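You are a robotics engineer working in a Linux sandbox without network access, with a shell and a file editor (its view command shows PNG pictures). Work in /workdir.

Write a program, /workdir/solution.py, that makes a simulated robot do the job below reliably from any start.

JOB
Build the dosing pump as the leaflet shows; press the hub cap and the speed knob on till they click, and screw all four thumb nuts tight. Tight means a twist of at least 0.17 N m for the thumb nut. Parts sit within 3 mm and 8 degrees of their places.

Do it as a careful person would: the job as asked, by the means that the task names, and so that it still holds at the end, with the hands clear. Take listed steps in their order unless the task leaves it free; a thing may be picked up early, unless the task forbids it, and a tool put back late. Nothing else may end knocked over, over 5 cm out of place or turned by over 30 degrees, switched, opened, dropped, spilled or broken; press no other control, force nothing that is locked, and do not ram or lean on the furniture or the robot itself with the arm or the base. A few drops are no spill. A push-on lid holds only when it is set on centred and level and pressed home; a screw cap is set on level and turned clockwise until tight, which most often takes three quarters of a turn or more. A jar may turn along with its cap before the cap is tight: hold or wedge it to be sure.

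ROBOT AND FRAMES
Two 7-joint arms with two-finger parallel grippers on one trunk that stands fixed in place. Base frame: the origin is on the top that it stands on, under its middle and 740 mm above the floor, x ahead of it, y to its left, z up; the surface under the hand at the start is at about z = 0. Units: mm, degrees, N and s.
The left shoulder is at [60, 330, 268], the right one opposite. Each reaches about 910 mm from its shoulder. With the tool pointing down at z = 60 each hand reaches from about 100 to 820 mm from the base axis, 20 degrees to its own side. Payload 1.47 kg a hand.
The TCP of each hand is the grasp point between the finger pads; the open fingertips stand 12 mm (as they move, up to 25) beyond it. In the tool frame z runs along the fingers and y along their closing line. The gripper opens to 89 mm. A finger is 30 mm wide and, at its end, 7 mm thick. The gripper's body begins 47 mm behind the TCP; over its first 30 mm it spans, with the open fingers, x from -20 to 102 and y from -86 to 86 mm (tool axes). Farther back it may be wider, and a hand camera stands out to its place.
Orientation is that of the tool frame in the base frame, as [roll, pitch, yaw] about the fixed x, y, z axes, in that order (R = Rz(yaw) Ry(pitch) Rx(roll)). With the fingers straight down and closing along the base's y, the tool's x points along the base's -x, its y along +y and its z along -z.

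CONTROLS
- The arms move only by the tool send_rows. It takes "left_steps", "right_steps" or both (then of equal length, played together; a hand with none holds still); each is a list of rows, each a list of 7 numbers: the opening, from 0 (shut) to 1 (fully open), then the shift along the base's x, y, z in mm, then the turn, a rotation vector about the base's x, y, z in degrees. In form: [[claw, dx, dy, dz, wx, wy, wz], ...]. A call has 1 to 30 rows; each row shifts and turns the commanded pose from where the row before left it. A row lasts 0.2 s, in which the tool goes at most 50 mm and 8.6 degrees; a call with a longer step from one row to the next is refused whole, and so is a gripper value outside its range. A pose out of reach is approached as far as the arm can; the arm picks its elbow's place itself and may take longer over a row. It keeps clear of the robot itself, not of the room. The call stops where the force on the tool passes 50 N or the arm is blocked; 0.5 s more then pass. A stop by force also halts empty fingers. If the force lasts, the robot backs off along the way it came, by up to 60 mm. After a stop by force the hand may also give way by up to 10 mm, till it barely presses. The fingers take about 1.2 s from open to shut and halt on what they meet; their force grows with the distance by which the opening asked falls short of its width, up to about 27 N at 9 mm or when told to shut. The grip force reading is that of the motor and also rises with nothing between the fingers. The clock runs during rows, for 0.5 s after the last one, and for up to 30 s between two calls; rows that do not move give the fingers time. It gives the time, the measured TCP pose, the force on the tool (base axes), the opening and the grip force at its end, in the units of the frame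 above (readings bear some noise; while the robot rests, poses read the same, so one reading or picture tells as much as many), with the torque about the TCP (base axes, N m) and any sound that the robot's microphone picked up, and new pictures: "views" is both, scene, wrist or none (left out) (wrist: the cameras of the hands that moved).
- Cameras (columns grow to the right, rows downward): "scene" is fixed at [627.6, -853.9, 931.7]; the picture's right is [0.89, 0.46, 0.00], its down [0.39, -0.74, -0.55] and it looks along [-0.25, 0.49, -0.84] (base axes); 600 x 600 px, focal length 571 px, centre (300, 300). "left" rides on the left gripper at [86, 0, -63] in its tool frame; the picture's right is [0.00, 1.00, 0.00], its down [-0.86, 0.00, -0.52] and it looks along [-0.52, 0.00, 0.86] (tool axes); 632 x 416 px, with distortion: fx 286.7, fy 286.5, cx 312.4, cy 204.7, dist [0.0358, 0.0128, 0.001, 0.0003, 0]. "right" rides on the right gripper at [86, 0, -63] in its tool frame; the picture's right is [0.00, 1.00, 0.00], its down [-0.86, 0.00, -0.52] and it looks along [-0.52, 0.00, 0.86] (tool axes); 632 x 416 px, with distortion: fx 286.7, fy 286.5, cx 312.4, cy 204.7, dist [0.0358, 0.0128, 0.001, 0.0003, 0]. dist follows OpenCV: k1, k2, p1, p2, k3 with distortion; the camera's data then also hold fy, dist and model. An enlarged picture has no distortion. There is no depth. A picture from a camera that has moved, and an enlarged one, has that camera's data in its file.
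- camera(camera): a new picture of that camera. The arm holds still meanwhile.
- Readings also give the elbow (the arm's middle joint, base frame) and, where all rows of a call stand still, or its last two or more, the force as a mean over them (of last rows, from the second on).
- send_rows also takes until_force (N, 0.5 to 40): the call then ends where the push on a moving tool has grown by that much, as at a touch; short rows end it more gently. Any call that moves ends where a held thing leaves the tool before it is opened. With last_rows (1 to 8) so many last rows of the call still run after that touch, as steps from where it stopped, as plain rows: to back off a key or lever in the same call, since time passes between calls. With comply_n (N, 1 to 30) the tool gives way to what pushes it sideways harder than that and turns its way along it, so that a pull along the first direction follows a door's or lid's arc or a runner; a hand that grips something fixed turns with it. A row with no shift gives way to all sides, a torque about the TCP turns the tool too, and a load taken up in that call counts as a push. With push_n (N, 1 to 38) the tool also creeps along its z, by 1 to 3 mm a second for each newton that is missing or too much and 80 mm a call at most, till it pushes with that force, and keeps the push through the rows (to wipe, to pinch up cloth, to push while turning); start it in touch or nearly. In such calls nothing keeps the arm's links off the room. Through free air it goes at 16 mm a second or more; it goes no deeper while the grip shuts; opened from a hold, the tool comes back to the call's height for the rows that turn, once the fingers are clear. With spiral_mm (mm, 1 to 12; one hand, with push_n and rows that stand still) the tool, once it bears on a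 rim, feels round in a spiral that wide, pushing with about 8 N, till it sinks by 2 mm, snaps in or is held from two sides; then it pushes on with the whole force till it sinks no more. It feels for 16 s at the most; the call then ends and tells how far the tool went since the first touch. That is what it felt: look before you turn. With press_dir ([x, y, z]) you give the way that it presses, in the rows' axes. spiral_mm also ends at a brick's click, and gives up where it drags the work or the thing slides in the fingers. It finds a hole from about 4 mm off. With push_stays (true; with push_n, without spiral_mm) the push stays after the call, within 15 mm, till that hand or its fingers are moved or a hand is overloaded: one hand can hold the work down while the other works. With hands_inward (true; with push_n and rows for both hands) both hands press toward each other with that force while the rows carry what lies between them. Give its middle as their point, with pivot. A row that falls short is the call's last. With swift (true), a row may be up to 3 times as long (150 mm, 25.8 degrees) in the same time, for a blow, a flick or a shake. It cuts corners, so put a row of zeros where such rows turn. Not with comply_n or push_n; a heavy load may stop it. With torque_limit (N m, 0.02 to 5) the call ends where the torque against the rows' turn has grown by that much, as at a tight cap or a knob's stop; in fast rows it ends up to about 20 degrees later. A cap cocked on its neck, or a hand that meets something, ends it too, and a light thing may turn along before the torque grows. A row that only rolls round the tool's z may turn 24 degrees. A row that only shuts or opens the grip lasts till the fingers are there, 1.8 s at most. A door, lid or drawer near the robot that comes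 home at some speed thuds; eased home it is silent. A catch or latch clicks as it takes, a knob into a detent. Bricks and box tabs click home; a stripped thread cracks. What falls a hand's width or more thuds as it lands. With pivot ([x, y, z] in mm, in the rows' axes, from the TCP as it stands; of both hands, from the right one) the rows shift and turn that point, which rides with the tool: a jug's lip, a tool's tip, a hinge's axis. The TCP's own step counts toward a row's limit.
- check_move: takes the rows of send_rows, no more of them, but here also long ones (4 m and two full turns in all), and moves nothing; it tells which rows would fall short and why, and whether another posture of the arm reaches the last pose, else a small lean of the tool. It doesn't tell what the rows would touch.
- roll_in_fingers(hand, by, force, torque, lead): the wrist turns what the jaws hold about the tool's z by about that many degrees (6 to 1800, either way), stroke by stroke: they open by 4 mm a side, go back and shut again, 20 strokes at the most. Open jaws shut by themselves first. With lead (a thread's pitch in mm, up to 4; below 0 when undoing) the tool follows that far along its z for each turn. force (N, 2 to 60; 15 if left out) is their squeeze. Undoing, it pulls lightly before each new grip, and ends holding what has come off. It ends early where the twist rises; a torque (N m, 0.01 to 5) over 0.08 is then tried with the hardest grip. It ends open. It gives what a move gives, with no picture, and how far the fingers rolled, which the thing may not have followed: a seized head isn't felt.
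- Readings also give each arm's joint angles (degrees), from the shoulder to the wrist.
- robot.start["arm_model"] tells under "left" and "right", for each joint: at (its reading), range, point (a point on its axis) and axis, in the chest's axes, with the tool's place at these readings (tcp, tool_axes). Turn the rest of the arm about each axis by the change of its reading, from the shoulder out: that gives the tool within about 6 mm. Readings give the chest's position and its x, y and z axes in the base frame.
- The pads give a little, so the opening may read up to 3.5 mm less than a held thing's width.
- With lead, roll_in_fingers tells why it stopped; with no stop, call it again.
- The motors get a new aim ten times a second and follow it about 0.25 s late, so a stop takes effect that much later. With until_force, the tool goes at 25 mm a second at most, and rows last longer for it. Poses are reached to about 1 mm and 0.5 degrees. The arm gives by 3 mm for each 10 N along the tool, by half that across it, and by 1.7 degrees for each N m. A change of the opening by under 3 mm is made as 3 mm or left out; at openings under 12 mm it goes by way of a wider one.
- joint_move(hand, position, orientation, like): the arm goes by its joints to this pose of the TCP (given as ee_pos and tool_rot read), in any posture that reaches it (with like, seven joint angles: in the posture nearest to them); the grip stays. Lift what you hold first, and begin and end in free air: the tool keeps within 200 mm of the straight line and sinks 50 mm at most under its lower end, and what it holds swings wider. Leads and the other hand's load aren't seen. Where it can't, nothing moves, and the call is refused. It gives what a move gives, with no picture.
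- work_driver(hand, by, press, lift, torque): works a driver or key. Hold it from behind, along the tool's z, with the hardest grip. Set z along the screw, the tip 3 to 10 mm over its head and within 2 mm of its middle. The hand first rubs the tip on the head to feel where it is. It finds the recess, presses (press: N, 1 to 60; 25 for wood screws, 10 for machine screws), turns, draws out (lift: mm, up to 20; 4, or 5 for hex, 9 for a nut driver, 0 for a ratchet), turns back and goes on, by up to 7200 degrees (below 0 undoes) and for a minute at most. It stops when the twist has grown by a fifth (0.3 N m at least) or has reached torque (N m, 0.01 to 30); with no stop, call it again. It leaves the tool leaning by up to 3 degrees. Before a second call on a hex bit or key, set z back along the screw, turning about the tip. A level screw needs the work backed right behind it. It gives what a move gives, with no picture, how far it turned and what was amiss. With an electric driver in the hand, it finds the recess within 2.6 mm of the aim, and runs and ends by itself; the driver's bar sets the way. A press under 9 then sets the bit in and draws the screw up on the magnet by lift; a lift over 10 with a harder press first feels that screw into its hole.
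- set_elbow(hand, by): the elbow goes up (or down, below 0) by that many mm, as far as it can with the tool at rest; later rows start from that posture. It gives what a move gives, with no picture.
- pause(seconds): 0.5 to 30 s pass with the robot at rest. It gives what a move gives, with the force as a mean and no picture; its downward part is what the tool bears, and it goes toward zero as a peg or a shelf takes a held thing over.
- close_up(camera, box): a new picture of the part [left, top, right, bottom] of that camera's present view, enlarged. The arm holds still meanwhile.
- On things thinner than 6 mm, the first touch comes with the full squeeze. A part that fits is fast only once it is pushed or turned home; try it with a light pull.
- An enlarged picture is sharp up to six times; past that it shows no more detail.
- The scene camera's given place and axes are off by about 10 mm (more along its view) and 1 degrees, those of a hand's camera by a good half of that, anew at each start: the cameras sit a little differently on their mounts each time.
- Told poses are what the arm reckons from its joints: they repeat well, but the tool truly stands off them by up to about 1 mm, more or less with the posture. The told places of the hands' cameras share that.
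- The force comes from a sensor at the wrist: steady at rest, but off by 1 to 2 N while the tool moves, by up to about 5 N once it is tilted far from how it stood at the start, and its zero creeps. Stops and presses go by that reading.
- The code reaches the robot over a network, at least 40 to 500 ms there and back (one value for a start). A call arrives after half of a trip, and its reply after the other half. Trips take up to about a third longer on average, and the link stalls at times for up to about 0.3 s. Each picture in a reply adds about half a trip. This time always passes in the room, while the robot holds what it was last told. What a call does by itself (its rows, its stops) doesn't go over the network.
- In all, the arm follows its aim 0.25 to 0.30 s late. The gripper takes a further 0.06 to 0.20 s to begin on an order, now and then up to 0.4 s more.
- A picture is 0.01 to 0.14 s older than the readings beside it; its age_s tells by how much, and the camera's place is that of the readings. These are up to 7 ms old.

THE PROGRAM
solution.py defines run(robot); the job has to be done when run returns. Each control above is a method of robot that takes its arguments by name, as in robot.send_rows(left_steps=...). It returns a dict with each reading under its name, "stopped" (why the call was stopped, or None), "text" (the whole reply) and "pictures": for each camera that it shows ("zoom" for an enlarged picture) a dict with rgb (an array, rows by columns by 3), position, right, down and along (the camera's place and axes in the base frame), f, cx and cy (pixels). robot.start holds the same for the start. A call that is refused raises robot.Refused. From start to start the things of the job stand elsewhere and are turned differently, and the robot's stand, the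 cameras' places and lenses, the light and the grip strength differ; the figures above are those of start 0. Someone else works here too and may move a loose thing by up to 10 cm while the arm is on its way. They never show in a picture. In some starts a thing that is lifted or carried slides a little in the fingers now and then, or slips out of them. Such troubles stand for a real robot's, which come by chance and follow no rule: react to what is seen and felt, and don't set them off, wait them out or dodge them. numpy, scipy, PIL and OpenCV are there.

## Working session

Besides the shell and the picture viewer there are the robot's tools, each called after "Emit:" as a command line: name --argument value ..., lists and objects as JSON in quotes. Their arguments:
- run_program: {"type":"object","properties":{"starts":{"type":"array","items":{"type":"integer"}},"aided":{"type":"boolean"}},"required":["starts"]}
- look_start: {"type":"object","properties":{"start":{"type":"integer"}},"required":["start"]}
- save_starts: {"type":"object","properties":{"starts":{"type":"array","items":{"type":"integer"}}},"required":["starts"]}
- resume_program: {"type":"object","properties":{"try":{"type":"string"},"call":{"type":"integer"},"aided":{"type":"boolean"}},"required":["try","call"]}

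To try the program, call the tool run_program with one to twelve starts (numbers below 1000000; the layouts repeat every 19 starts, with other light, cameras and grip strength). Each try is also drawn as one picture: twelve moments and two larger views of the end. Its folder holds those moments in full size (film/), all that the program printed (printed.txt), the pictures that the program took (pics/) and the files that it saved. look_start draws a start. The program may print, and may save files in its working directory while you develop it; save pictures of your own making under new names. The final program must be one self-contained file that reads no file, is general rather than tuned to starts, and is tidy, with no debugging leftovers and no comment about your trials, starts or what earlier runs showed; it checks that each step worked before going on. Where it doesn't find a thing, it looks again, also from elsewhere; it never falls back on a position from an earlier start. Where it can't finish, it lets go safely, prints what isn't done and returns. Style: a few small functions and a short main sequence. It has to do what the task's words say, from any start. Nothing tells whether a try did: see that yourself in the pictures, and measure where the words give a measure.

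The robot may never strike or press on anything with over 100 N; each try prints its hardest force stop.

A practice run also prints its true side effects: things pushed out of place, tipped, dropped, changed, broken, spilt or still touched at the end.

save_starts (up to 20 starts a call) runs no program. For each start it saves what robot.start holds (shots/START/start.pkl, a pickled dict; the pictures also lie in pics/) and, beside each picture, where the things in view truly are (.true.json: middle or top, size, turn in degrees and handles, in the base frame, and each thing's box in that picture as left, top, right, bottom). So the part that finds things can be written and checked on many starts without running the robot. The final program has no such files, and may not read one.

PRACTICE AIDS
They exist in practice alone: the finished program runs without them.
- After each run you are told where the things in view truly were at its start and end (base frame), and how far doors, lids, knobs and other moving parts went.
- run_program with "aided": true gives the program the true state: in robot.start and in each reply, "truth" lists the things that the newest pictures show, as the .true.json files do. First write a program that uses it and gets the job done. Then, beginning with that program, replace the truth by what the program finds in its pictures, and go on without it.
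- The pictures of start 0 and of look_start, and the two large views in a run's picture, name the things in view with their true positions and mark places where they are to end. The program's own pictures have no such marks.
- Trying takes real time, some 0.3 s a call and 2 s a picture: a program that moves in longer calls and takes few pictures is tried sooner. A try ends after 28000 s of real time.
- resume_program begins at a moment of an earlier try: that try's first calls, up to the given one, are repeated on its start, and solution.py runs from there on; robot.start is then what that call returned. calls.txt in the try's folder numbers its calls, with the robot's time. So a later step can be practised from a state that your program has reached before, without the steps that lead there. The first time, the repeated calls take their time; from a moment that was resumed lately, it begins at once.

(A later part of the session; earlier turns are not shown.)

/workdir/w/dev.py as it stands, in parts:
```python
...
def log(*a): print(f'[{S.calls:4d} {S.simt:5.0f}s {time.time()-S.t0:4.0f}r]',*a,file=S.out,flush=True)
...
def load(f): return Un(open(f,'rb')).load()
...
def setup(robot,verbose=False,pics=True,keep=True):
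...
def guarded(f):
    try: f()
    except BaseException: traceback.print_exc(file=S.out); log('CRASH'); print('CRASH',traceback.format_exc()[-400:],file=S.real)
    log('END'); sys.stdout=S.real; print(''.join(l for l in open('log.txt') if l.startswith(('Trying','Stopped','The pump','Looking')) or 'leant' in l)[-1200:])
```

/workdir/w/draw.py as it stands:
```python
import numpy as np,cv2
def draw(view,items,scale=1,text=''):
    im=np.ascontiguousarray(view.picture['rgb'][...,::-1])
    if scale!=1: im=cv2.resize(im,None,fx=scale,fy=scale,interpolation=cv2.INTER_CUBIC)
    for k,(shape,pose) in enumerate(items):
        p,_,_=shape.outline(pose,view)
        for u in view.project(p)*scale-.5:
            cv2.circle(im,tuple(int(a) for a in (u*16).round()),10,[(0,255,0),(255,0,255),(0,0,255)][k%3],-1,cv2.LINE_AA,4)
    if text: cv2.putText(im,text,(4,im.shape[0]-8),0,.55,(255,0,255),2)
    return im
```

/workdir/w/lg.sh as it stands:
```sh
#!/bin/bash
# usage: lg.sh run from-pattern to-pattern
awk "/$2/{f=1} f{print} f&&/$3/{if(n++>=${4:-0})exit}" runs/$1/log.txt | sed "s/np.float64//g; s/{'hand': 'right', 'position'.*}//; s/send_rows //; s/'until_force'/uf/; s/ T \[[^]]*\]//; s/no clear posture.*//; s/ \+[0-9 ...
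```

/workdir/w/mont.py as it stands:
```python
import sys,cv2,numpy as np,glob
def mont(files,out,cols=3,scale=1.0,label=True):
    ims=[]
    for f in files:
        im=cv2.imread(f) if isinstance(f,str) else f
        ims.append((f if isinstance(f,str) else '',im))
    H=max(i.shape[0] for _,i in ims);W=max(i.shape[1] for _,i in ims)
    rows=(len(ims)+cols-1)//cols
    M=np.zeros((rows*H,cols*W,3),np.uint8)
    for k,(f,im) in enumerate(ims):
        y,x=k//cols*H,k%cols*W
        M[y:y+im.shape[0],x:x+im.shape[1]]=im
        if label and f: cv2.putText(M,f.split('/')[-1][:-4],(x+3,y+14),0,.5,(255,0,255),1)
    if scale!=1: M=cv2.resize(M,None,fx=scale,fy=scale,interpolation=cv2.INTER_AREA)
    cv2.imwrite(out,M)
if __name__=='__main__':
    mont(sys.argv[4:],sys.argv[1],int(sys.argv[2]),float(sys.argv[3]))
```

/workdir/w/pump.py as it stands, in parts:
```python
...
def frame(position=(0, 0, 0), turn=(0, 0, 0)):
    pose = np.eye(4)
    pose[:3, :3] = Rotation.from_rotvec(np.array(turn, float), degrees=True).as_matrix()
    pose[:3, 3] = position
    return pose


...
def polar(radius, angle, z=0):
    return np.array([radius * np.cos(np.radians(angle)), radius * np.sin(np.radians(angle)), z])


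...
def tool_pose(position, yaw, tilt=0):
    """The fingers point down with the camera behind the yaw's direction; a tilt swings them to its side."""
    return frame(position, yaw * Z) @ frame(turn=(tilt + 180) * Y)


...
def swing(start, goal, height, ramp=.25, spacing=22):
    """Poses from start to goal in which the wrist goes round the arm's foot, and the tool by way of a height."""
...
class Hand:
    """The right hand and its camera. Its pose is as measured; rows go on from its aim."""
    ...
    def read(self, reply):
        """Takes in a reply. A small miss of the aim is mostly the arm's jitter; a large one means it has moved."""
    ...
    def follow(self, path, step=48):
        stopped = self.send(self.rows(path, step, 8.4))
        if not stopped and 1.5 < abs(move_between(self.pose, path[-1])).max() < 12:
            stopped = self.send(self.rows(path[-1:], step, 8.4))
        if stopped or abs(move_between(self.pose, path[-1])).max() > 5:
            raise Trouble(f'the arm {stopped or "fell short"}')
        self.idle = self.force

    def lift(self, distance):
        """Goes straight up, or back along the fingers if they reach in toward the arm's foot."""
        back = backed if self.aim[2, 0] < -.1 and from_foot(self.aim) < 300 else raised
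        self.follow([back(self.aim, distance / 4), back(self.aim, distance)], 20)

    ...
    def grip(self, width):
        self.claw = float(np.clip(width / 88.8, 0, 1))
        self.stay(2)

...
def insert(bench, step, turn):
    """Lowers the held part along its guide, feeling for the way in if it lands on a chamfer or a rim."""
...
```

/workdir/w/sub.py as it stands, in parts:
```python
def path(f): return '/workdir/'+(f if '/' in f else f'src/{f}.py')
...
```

```bash
cd /workdir && W=220 w/lg.sh 035_start121 "\[ 214 " "STEP 1" | grep -v -E "check:|fit#|set_elbow" | tail -32; W=220 w/lg.sh 035_start121 "was not gripped" "STEP" | head -5;  grep -B14 "was not gripped" runs/035_start121/log.txt | cut -c1-200
```

```text
[ 334   684s] examine roller [  40.   -155.      0.43] -> ('roller', array([  38.81, -154.75,   10.4 ]), '(38.8,-154.8,0.4 y-0.1 l0.0)')
[ 337   697s]   travel -> (563.8,-360.6,139.3 roll180 tilt-0.1 wr505) [ 29.  15. -35. 116.  11.  52.  -8.]
[ 338   697s] noted inlet fitting (560.5,-360.1,0.4 y-91.4 l0.0)
[ 338   697s] examine inlet fitting [ 564.   -361.      0.43] -> ('inlet fitting', array([ 557.77, -360.06,   14.9 ]), '(560.5,-360.1,0.4 y-91.4 l0.0)')
[ 341   707s]   travel -> (724.1,-402.9,139.9 roll180 tilt0.1 wr668) [  5.  46. -19.  66.  14.  70.  -7.]
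[ 345   720s]   travel -> (707.3,-364.0,131.9 roll108 tilt20.2 wr608) [ 18.  36. -20.  89.  -9.  50.  74.]
[ 346   720s] noted outlet fitting (721.3,-404.3,0.4 y-42.2 l0.0)
[ 346   720s] examine outlet fitting [ 724.   -403.      0.43] -> ('outlet fitting', array([ 719.47, -406.34,   14.9 ]), '(721.3,-404.3,0.4 y-42.2 l0.0)')
[ 348   730s]   travel -> (592.1,-645.6,138.4 roll180 tilt-0.2 wr620) [-24.  34.  -8.  85.   5.  62.  -3.]
[ 349   730s] examine speed knob [ 592.   -645.     12.43] -> None
[ 351   737s]   travel -> (479.8,-538.9,137.8 roll180 tilt0.3 wr467) [-19.   6.  -8. 125.   1.  48.  -1.]
[ 352   737s] examine speed knob [ 480.   -539.     12.43] -> None
[ 354   743s]   travel -> (740.1,-494.4,138.9 roll180 tilt-0.3 wr701) [-13.  57.  -2.  46.   2.  78.  -1.]
[ 355   743s] examine speed knob [ 740.   -495.     12.43] -> None
[ 357   752s]   travel -> (153.5,-230.2,118.2 roll180 tilt-19.8 wr238) [ 29. -49.  20. 171.  13.  77. -12.]
[ 360   757s]   travel -> (163.9,-247.4,118.5 roll168 tilt-20.2 wr232) [ 16. -50.  15. 172.  15.  78.   2.]
[ 361   757s] noted speed knob (126.5,-263.2,0.4 y-0.1 l0.0)
[ 361   757s] examine speed knob [ 126.   -259.      0.43] -> ('speed knob', array([ 126.53, -263.24,    9.4 ]), '(126.5,-263.2,0.4 y-0.1 l0.0)')
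[ 363   757s] direct thrust washer (409.4,-317.3,62.4 y-0.0 l0.0) ('pick', '(409.4,-317.3,87.7 roll133 tilt-0.0 wr350)', 'turn', 0)
[ 366   768s]   travel -> (408.9,-317.8,147.6 roll133 tilt-0.2 wr350) [-14. -17.  16. 148.   6.  49.  42.]
[ 369   772s]   n=7 {uf: 6} [ 409.  -317.1   88. ] w 36.0 F [-0.2  0.1  0.3] 
[ 369   772s]   feel left 0.4 off goal [-0.47  1.03  1.22] [0.07 0.07 0.04]
[ 371   776s] taken w 30.1 hold [ 0.21  0.   25.6 ] nominal [ 0.    0.   25.27]
[ 373   778s]   travel -> (409.6,-317.8,183.2 roll138 tilt0.0 wr350) [-12. -21.  14. 145.   6.  56.  37.]
[ 376   778s] hold [ 0.59 -0.37 25.58] axis [ -0.13   0.3  -57.3 ] w 30.1
[ 376   778s] aim (408.6,-317.2,87.9 roll137 tilt-0.1 wr350)
[ 378   784s]   n=8 {uf: 6} [ 408.9 -316.8  133.5] w 30.1 F [-0.3  0.2  0.4] 
[ 378   784s]   feel left 0.6 off goal [ 0.26  0.4  45.59] [ 0.06 -0.21  0.04]
[ 379   790s]   n=25 {uf: 6} [ 408.7 -316.6   87.8] w 30.1 F [-0.4 -0.1  1.3] stopped in row 25 TOUCH
[ 379   790s]   feel left 2.9 off goal [ 0.06  0.6  -0.11] [ 0.04 -0.16  0.03]
[ 382   793s] CHECKPOINT 1 call 382
[ 382   793s] === STEP 1 drive disc
Trying again, since the roller was not gripped.
[ 486   963s]   joint_move n=0  [355.9 -32.2 340.3] w 5.9 F [ 0.   0.1 -0.2] J [ 45. -12.   0. 111.   0.  81.  -0.] 
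[ 488   966s]   travel -> (321.0,-68.1,123.2 roll180 tilt-0.3 wr371) [ 43. -10.   2. 146.   0.  44.   0.]
[ 489   966s]   fit#373 NUT (296.6,-64.9,12.9 y149.6 l90.0) d=[-20.63  10.32   4.5 ] t=[ 29.89 110.18 110.18] share=0.11 spread=0.10 len=165
[ 489   966s]   fit#374 NUT (297.9,-72.0,18.4 y143.8 l115.0) d=[-19.28   2.35   0.72] t=[ -32.48    8.39 -166.38] share=0.20 spread=0.14 len=154
[ 464   924s  882r] aim (401.4,-294.2,113.9 roll104 tilt0.1 wr342)
[ 466   930s  885r]   send_rows n=8 {'until_force': 6} [ 401.5 -294.3  115.7] w 7.9 F [-0.4 -0.3  0.1] T [ 0.04 -0.03  0.  ] 
[ 466   930s  885r]   feel left 0.2 off goal [ 0.12 -0.14  1.79] [ 0.14 -0.11  0.07]
[ 467   932s  887r]   send_rows n=3 {'until_force': 6} [ 402.  -294.2  114.2] w 7.9 F [-0.1 -0.1  0.6] T [0.03 0.   0.  ] stopped in row 3 TOUCH
[ 467   932s  887r]   feel left 3.3 off goal [ 0.62 -0.04  0.29] [ 0.1  -0.09  0.05]
[ 470   935s  891r]   fit#371 PIN (403.8,-297.3,68.9 y110.1 l0.5) d=[ 0.87 -0.02 -0.49] t=[ 0.27  0.29 -0.01] share=0.65 spread=0.61 len=64
[ 470   935s  891r] CHECKPOINT 5 call 470
[ 470   935s  891r] === STEP 5 roller
[ 472   935s  892r] direct roller (321.3,-68.4,0.4 y0.0 l0.0) ('pick', '(321.3,-68.4,39.0 roll120 tilt-0.0 wr370)', 'turn', 15)
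[ 476   944s  897r]   set_elbow n=0 {'hand': 'right', 'by': 100} [321.9 -69.5  98.5] w 23.9 F [-0.1  0.1  0. ] T [0.   0.02 0.  ] J [ 14.  -8.  31. 148.   6.  39.  56.] OOR: row 1
[ 476   944s  897r]   travel -> (321.9,-69.5,98.5 roll120 tilt0.3 wr369) [ 14.  -8.  31. 148.   6.  39.  56.]
[ 477   944s  898r]   fit#372 ROLLER (321.4,-68.3,0.4 y165.2 l0.0) d=[0.09 0.08 0.  ] t=[0.   0.   0.16] share=0.78 spread=0.76 len=173
[ 479   948s  900r]   send_rows n=7 {'until_force': 6} [320.9 -67.5  38.9] w 23.6 F [-0.2  0.   0.1] T [0. 0. 0.] 
[ 479   948s  900r]   feel left 0.9 off goal [-0.48  0.78 -0.1 ] [ 0.03  0.1  -0.18]
Trying again, since the roller was not gripped.
```

```bash
cd /workdir && cat > solution.py <<'E'
import sys; sys.path.insert(0,'/workdir/w')
from dev import *
def run(robot):
    robot=setup(robot,pics=False)
    def main():
        h=P.Hand(robot); h.grip(80); h.lift(150)
        def look(tag):
            r=robot.camera(camera='right'); log(tag,[t for t in r.get('truth',[]) if 'washer' in t['name']],len(r.get('truth',[])))
        r=robot.camera(camera='scene'); log('scene',[t for t in r.get('truth',[]) if 'washer' in t['name']])
        for be,ra,z,roll,tilt in ((20,330,400,180,20),(45,300,400,180,0),(55,500,420,180,35),(55,520,420,300,30),(30,600,420,180,40),(0,640,400,80,30),(-10,700,380,180,40),(-35,620,380,180,30),(-50,450,400,180,25),(-70,330,400,180,25),(-100,300,400,180,25),(-140,300,400,180,25)):
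            pose=P.tool_pose(P.BASE+P.polar(ra,be,z),be+roll,tilt)@P.frame(-h.camera[:3,3])
            try: h.follow(P.swing(h.aim,pose,330)[::-2][::-1])
            except P.Trouble as e: log(e)
            look(str((be,ra)))
    guarded(main)
E
```

```text
(no output)
```

Emit:
resume_program --try "035_start118" --call 139 --aided true

```text
start 118: the program ran to its end; ended at 277 s after 0 calls; force stops 0; side effects: none; picture: runs/036_start118/film.png
truly, at the start (base frame, mm): pump motor middle [261.0, -340.0, 69.0], turned 35.0 degrees; drive disc middle [155.0, -17.0, 25.0], turned -46.0 degrees; roller middle [302.0, -15.0, 10.0], turned 16.0 degrees; roller pin middle [139.0, -102.0, 22.0], turned -46.0 degrees; roller middle [284.0, 25.0, 10.0], turned 76.0 degrees; roller pin middle [174.0, -138.0, 22.0], turned -46.0 degrees; roller middle [75.0, -216.0, 10.0], turned 63.0 degrees; keeper disc middle [207.0, -71.0, 24.0], turned -46.0 degrees; track housing middle [446.0, -232.0, 28.0], turned -38.0 degrees; inlet fitting middle [603.0, -548.0, 27.0], turned -134.0 degrees; outlet fitting middle [735.0, -585.0, 15.0], turned -135.0 degrees; pump cover middle [653.0, -438.0, 30.0], turned -46.0 degrees; hub cap middle [398.0, -140.0, 7.0], turned 66.0 degrees; speed knob middle [138.0, -254.0, 9.0], turned 48.0 degrees; thumb nut middle [694.0, -602.0, 8.0], turned 128.0 degrees; thumb nut middle [511.0, -639.0, 8.0], turned 96.0 degrees
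truly, at the end (base frame, mm): pump motor middle [261.0, -340.0, 69.0], turned 35.0 degrees; drive disc middle [155.0, -17.0, 25.0], turned -46.0 degrees; roller middle [302.0, -15.0, 10.0], turned 16.0 degrees; roller pin middle [139.0, -102.0, 22.0], turned -46.0 degrees; roller middle [284.0, 25.0, 10.0], turned 76.0 degrees; roller pin middle [174.0, -138.0, 22.0], turned -46.0 degrees; roller middle [75.0, -216.0, 10.0], turned 63.0 degrees; keeper disc middle [207.0, -71.0, 24.0], turned -46.0 degrees; track housing middle [446.0, -232.0, 28.0], turned -38.0 degrees; inlet fitting middle [603.0, -548.0, 27.0], turned -134.0 degrees; outlet fitting middle [735.0, -585.0, 15.0], turned -135.0 degrees; pump cover middle [653.0, -438.0, 30.0], turned -46.0 degrees; hub cap middle [398.0, -140.0, 7.0], turned 66.0 degrees; speed knob middle [138.0, -254.0, 9.0], turned 48.0 degrees; thumb nut middle [694.0, -602.0, 8.0], turned 128.0 degrees; thumb nut middle [511.0, -639.0, 8.0], turned 96.0 degrees
CRASH dir/w/dev.py", line 106, in guarded
    try: f()
         ~^^
  File "solution.py", line 6, in main
    h=P.Hand(robot); h.grip(80); h.lift(150)
  File "/workdir/w/pump.py", line 667, in __init__
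    self.aim, self.idle, self.lens = self.pose, self.force, robot.start['pictures']['right']
                                                            ~~~~~~~~~~~~~~~~~~~~~~~^^^^^^^^^
KeyError: 'right'
```

```bash
cd /workdir && python3 - <<'E'
s=open('solution.py').read()
s=s.replace("h=P.Hand(robot); h.grip(80)","h=load('/workdir/runs/035_start118/cp_stock.pkl')[0].hand; h.read(robot.start); h.aim=h.pose; h.grip(80)")
open('solution.py','w').write(s)
E
```

```text
(no output)
```

Emit:
resume_program --try "035_start118" --call 139 --aided true

```text
start 118: the program ran to its end; ended at 324 s after 28 calls; force stops 0; side effects: none; picture: runs/037_start118/film.png
truly, at the start (base frame, mm): pump motor middle [261.0, -340.0, 69.0], turned 35.0 degrees; drive disc middle [155.0, -17.0, 25.0], turned -46.0 degrees; roller middle [302.0, -15.0, 10.0], turned 16.0 degrees; roller pin middle [139.0, -102.0, 22.0], turned -46.0 degrees; roller middle [284.0, 25.0, 10.0], turned 76.0 degrees; roller pin middle [174.0, -138.0, 22.0], turned -46.0 degrees; roller middle [75.0, -216.0, 10.0], turned 63.0 degrees; keeper disc middle [207.0, -71.0, 24.0], turned -46.0 degrees; track housing middle [446.0, -232.0, 28.0], turned -38.0 degrees; inlet fitting middle [603.0, -548.0, 27.0], turned -134.0 degrees; outlet fitting middle [735.0, -585.0, 15.0], turned -135.0 degrees; pump cover middle [653.0, -438.0, 30.0], turned -46.0 degrees; hub cap middle [398.0, -140.0, 7.0], turned 66.0 degrees; speed knob middle [138.0, -254.0, 9.0], turned 48.0 degrees; thumb nut middle [694.0, -602.0, 8.0], turned 128.0 degrees; thumb nut middle [511.0, -639.0, 8.0], turned 96.0 degrees
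truly, at the end (base frame, mm): pump motor middle [261.0, -340.0, 69.0], turned 35.0 degrees; thrust washer middle [995.0, -278.0, 2.0], turned 134.0 degrees; drive disc middle [155.0, -17.0, 25.0], turned -46.0 degrees; roller pin middle [105.0, -65.0, 22.0], turned -46.0 degrees; roller middle [302.0, -15.0, 10.0], turned 16.0 degrees; roller pin middle [139.0, -102.0, 22.0], turned -46.0 degrees; roller middle [284.0, 25.0, 10.0], turned 76.0 degrees; roller pin middle [174.0, -138.0, 22.0], turned -46.0 degrees; roller middle [75.0, -216.0, 10.0], turned 63.0 degrees; keeper disc middle [207.0, -71.0, 24.0], turned -46.0 degrees; track housing middle [446.0, -232.0, 28.0], turned -38.0 degrees; inlet fitting middle [603.0, -548.0, 27.0], turned -134.0 degrees; outlet fitting middle [735.0, -585.0, 15.0], turned -135.0 degrees; pump cover middle [653.0, -438.0, 30.0], turned -46.0 degrees; hub cap middle [398.0, -140.0, 7.0], turned 66.0 degrees; speed knob middle [138.0, -254.0, 9.0], turned 48.0 degrees
```

```bash
cd /workdir && d=$(ls -d runs/*_start118 | tail -1); cat $d/log.txt | cut -c1-260; python3 w/mont.py w/m1.png 3 .85 $(ls $d/pics/*right.png | head -12)
```

```text
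[   1   279s    2r]   send_rows n=2 {} [ 279.9 -206.1  182.4] w 80.1 F [0.1 0.2 0.7] T [-0.04  0.03  0.  ] 
[   3   282s    4r] scene [{'name': 'thrust washer', 'centre': [995.0, -278.0, 2.0], 'size': [30.0, 30.0, 4.0], 'yaw': 134.0, 'tilt': 180, 'foot_top_z': [0.0, 4.0]}]
[   5   286s    6r] (20, 330) [{'name': 'thrust washer', 'centre': [995.0, -278.0, 2.0], 'size': [30.0, 30.0, 4.0], 'yaw': 134.0, 'tilt': 180, 'foot_top_z': [0.0, 4.0]}] 16
[   7   288s    8r] (45, 300) [{'name': 'thrust washer', 'centre': [995.0, -278.0, 2.0], 'size': [30.0, 30.0, 4.0], 'yaw': 134.0, 'tilt': 180, 'foot_top_z': [0.0, 4.0]}] 16
[   9   291s   11r] (55, 500) [{'name': 'thrust washer', 'centre': [995.0, -278.0, 2.0], 'size': [30.0, 30.0, 4.0], 'yaw': 134.0, 'tilt': 180, 'foot_top_z': [0.0, 4.0]}] 16
[  11   295s   14r] (55, 520) [{'name': 'thrust washer', 'centre': [995.0, -278.0, 2.0], 'size': [30.0, 30.0, 4.0], 'yaw': 134.0, 'tilt': 180, 'foot_top_z': [0.0, 4.0]}] 16
[  13   300s   18r] (30, 600) [{'name': 'thrust washer', 'centre': [995.0, -278.0, 2.0], 'size': [30.0, 30.0, 4.0], 'yaw': 134.0, 'tilt': 180, 'foot_top_z': [0.0, 4.0]}] 16
[  14   305s   20r]   send_rows n=17 {} [ 705.  -287.3  308.4] w 80.1 F [0.2 0.4 0.9] T [ 0.03  0.03 -0.02] OOR: row 17 (row 17: the arm is stretched; short by 6.0 mm and 7.0 degrees)
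[  15   306s   21r]   send_rows n=1 {} [ 704.3 -288.3  307.5] w 80.1 F [0.2 0.3 0.9] T [ 0.03  0.03 -0.02] OOR: row 1 (row 1: the arm is stretched; short by 6.0 mm and 7.0 degrees)
[  15   306s   21r] the arm fell short
[  16   306s   22r] (0, 640) [{'name': 'thrust washer', 'centre': [995.0, -278.0, 2.0], 'size': [30.0, 30.0, 4.0], 'yaw': 134.0, 'tilt': 180, 'foot_top_z': [0.0, 4.0]}] 16
[  18   310s   24r] (-10, 700) [{'name': 'thrust washer', 'centre': [995.0, -278.0, 2.0], 'size': [30.0, 30.0, 4.0], 'yaw': 134.0, 'tilt': 180, 'foot_top_z': [0.0, 4.0]}] 16
[  20   313s   26r] (-35, 620) [{'name': 'thrust washer', 'centre': [995.0, -278.0, 2.0], 'size': [30.0, 30.0, 4.0], 'yaw': 134.0, 'tilt': 180, 'foot_top_z': [0.0, 4.0]}] 16
[  22   316s   28r] (-50, 450) [{'name': 'thrust washer', 'centre': [995.0, -278.0, 2.0], 'size': [30.0, 30.0, 4.0], 'yaw': 134.0, 'tilt': 180, 'foot_top_z': [0.0, 4.0]}] 16
[  24   318s   30r] (-70, 330) [{'name': 'thrust washer', 'centre': [995.0, -278.0, 2.0], 'size': [30.0, 30.0, 4.0], 'yaw': 134.0, 'tilt': 180, 'foot_top_z': [0.0, 4.0]}] 16
[  26   320s   32r] (-100, 300) [{'name': 'thrust washer', 'centre': [995.0, -278.0, 2.0], 'size': [30.0, 30.0, 4.0], 'yaw': 134.0, 'tilt': 180, 'foot_top_z': [0.0, 4.0]}] 16
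[  28   323s   34r] (-140, 300) [{'name': 'thrust washer', 'centre': [995.0, -278.0, 2.0], 'size': [30.0, 30.0, 4.0], 'yaw': 134.0, 'tilt': 180, 'foot_top_z': [0.0, 4.0]}] 16
[  28   323s   34r] END
```

View /workdir/w/m1.png

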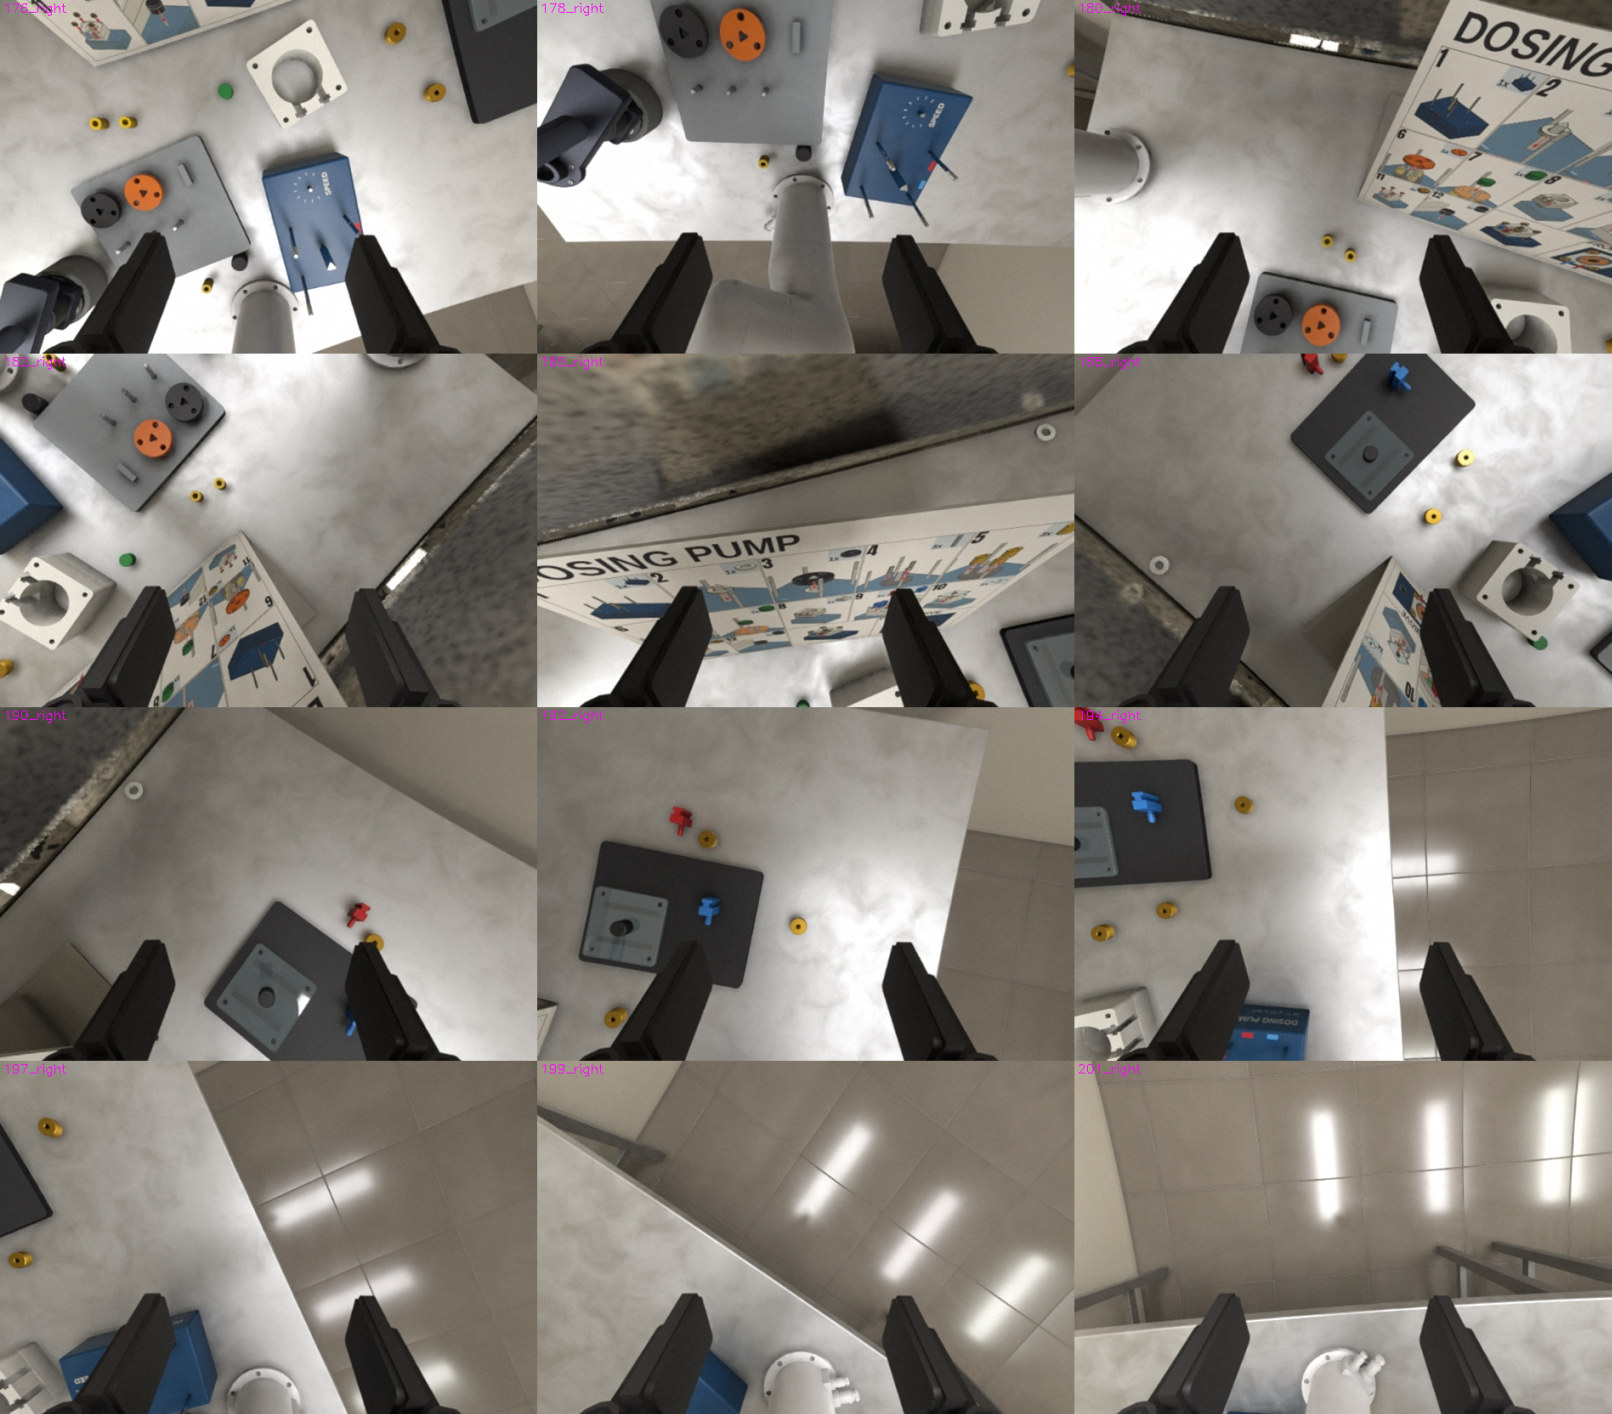

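```bash
cd /workdir && wc -l src/*.py && cat src/j_build.py
```

```text
  193 src/a_geometry.py
  186 src/b_vision.py
   91 src/c_models.py
   96 src/d_survey.py
  241 src/e_hand.py
   84 src/f_kinds.py
   93 src/g_bench.py
  184 src/h_find.py
  236 src/i_handle.py
  203 src/j_build.py
 1607 total


# ---------------------------------------------------------------- building the pump

@dataclass(eq=False)
class Step:
    kind: Kind
    guide: Shape  # what the part goes onto or into
    seat: np.ndarray  # where the part ends
    entry: float  # how far above its seat it meets the guide
    on: 'Step' = None  # the step whose part carries the guide and the seat; None for the motor
    fasten: object = None
    proud: float = 0  # how far above its seat it rests until it is fastened


def follow_pump(bench):
    """Checks from above where the pump stands; if it isn't there, looks for it from farther off."""
    motor, leeway = bench.pump[None], [2, 2, .7, 0, 0, 1]
    fit = locate(LANDMARKS, [motor.pose], bench.look(LANDMARKS, motor.pose, 10, motor), 5, leeway)
    if fit.share > .35:
        return bench.shift_pump(fit.pose)
    bench.face(apply(motor.pose, LANDMARKS.middle), 260)
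    fit = locate(LANDMARKS, [motor.pose @ at(yaw=yaw) for yaw in range(-30, 31, 3)], bench.hand.look(), 110, leeway)
    if fit.spread > .35:
        bench.shift_pump(fit.pose)
    raise Trouble('the pump is not where it was')


def aim(bench, step, turn):
    """Holds the part over its seat and measures both; gives the tool's pose for the seated part."""
    base, seat = bench.pump[step.on], bench.seat(step) @ at(yaw=turn)
    bench.travel([raised(seat, max(step.entry + 45, STUD_TOP + 10 - seat[2, 3])) @ inv(bench.hold)])
    follow_pump(bench)
    guide = refine(step.guide, base.pose, [bench.look(step.guide, base.pose, 8, base)], [1, 1, .2, 0, 0, 1])
    seen = see_hold(bench)
    goal = guide.pose @ step.seat @ at(yaw=turn) @ inv(bench.hold)
    if not seen or clearance(bench.obstacles(), raised(goal, 2.5), hand_boxes(bench.hand.width)) < -2:
        raise Trouble(f'the {step.kind.name} has shifted in the fingers')
    return goal


def insert(bench, step, turn):
    """Lowers the held part along its guide, feeling for the way in if it lands on a chamfer or a rim."""
    hand = bench.hand
    for attempt in range(3):
        goal = aim(bench, step, turn)
        entry, bottom = goal[2, 3] + step.entry, goal[2, 3] + step.proud
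        hand.follow([raised(goal, step.entry + 4)], 15)
        if hand.sink(entry - 4, 1, 6) < 1.5:
            hand.sink(bottom - 3, 2, 6)
        if not hand.ease_in(bottom + 2, 5) and attempt and hand.pose[2, 3] > entry - 1:
            hand.stay(3, push_n=8, spiral_mm=2.5)
        if hand.width < 3:
            raise Trouble(f'the {step.kind.name} has slipped out')
        if hand.pose[2, 3] < entry - 1 and hand.ease_in(bottom + 2, 8):
            return
        hand.lift(entry + 20 - hand.pose[2, 3])
    raise Trouble(f'the {step.kind.name} does not go in')


def check_seat(bench, step, seat):
    """Looks whether the part sits at this pose, from other sides if need be, and notes it; tells whether it does."""
    shape, bench.views = step.kind.shape, []
    for roll in (120, 240, None):
        bench.views.append(bench.look(shape, seat, 14, bench.pump.get(step)))
        fit = refine(shape, seat, bench.views[-1:], [.7, .7, 1.5, 1, 1, 2], 2.5)
        if fit.share > .45 and norm((fit.pose - seat)[:3, 3]) < 2.8 and norm(turn_between(seat, fit.pose)) < 7:
            bench.pump[step] = Thing(shape, fit.pose, step.kind)
            return True
        if roll:
            with suppress(OutOfReach):
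                bench.face(apply(seat, shape.middle), 60 + shape.radius, roll)
    return False


def note_if_stuck(bench, step, seat):
    """Notes a part as loose if the latest pictures show it caught or cocked over its seat."""
    shape, leans = step.kind.shape, [0 * Z] + [polar(tilt, angle) for tilt in (8, 18) for angle in range(0, 360, 45)]
    guesses = [nudged(seat, height * Z, turn) for height in np.arange(0, step.entry + 5, 4) for turn in leans]
    poses = search(shape, guesses, bench.views[-1], 10)[:20]
    fit = max((refine(shape, pose, bench.views, TUMBLE) for pose in poses), key=lambda fit: fit.merit)
    if fit.spread > .44:
        note(bench, step.kind, fit.pose)


def place(bench, step):
    turn = fetch(bench, step.kind, raised(bench.seat(step), step.proud))
    bench.hand.heard = ''
    insert(bench, step, turn)
    let_go(bench)
    seat = bench.seat(step) @ at(z=step.proud, yaw=turn)
    if not check_seat(bench, step, seat):
        note_if_stuck(bench, step, seat)
        raise Trouble(f'the {step.kind.name} is not in its place')


def hover(bench, thing, height, width):
    """Brings the fingers over a mounted part; gives the pose with their tips this high above its foot."""
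    hand, obstacles = bench.hand, bench.obstacles(thing)
    poses = [tool_pose(thing.pose[:3, 3] + (height + finger_reach(width)) * Z, yaw) for yaw in ROUND]
    pose = first_in_reach(bench, [(trouble_of(obstacles, pose, width), [pose], pose) for pose in poses])
    if pose is None:
        raise OutOfReach(f'the {thing.kind.name} is out of reach')
    hand.grip(width and width + 2 * GAP)
    bench.travel([raised(pose, 30)])
    follow_pump(bench)
    return nudged(pose, (thing.pose - pose)[:3, 3] * (1, 1, 0))


def press(bench, step):
    """Presses a part home with the shut fingertips, harder each time, until it clicks."""
    hand, thing = bench.hand, bench.pump[step]
    top = hover(bench, thing, thing.shape.corners[:, 2].max(), 0)
    hand.follow([raised(top, 4)], 15)
    for force in (14, 21, 28, 35):
        hand.sink(top[2, 3] - 20, 1, force)
        if 'snap' in hand.heard or 'click' in hand.heard:
            hand.lift(APPROACH)
            return
    raise Trouble(f'the {step.kind.name} does not click')


def screw(bench, step):
    """Runs a thumb nut down its stud until the wrist feels it tight."""
    hand, nut = bench.hand, bench.pump[step]
    turns = (nut.pose - bench.seat(step))[2, 3] / PITCH + 3
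    if hand.feel(hover(bench, nut, 6, 25), 5, 6) > 2.5:
        raise Trouble('something is in the way of the thumb nut')
    tight = hand.roll(turns, TIGHT)
    hand.lift(APPROACH)
    nut.pose = nudged(nut.pose, (bench.seat(step) - nut.pose)[2, 3] * Z)
    seated = check_seat(bench, step, nut.pose)
    hand.unwind()
    if not (tight and seated):
        raise Trouble('the thumb nut does not come tight')


def persist(task, bench, step):
    """Does a task; after a mishap it frees the hand and starts the task over."""
    for attempt in range(6):
        try:
            if attempt:
                free_hand(bench)
            if attempt == 3:
                bench.loose = []
                overview(bench)
                find_parts(bench)
            return task(bench, step)
        except Trouble as trouble:
            if attempt == 5 or isinstance(trouble, Lost):
                raise
            print(f'Trying again, since {trouble}.')


def leaflet_steps():
    drive = Step(DRIVE_DISC, SHAFT, at(z=DECK + 4), 46)
    pins = [Step(ROLLER_PIN, DRIVE, at(x, y, 3), 6, drive) for x, y in PIN_PLACES]
    housing = Step(TRACK_HOUSING, LANDMARKS, at(z=DECK), 76)
    return [Step(THRUST_WASHER, SHAFT, at(z=DECK), 50), drive, *pins,
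            *(Step(YELLOW_ROLLER, PIN, at(z=6), 30, pin) for pin in pins),
            Step(KEEPER_DISC, SHAFT, at(z=95), 17),
            Step(HUB_CAP, SHAFT, at(z=103), 9, fasten=press, proud=1),
            housing,
            Step(INLET, HOUSING, at(-SLOT_X, -57, 26), 30, housing),
            Step(OUTLET, HOUSING, at(SLOT_X, -57, 26), 30, housing),
            Step(PUMP_COVER, LANDMARKS, at(z=118), 20),
            *(Step(THUMB_NUT, Shape([stud(*STUDS[i])]), at(*STUDS[i], 123), 15, fasten=screw, proud=6.3) for i in (0, 2, 1, 3)),
            Step(SPEED_KNOB, DIAL, at(DIAL_X, 0, 63), 13, fasten=press, proud=1)]


STEPS = leaflet_steps()


def mount(bench, step):
    persist(place, bench, step)
    if step.fasten:
        persist(step.fasten, bench, step)


def give_up(bench):
    """Empties the hand, at a free place if there is a way to one, or else gently on what is below it."""
    with suppress(Trouble):
        free_hand(bench)
    bench.hand.unwind()
    if bench.held and not steep(bench.hand.pose):
        with suppress(Trouble):
            bench.hand.sink(bench.level, 4, 4)
            let_go(bench)


def run(robot):
    bench, remaining = Bench(robot), list(STEPS)
    try:
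        park_left_arm(robot)
        take_stock(bench)
        while remaining:
            mount(bench, remaining[0])
            remaining.pop(0)
        print('The pump is built.')
    except Trouble as trouble:
        print(f'Stopped, since {trouble}. Not done:', ', '.join(step.kind.name for step in remaining))
        give_up(bench)
    bench.hand.unwind()
```

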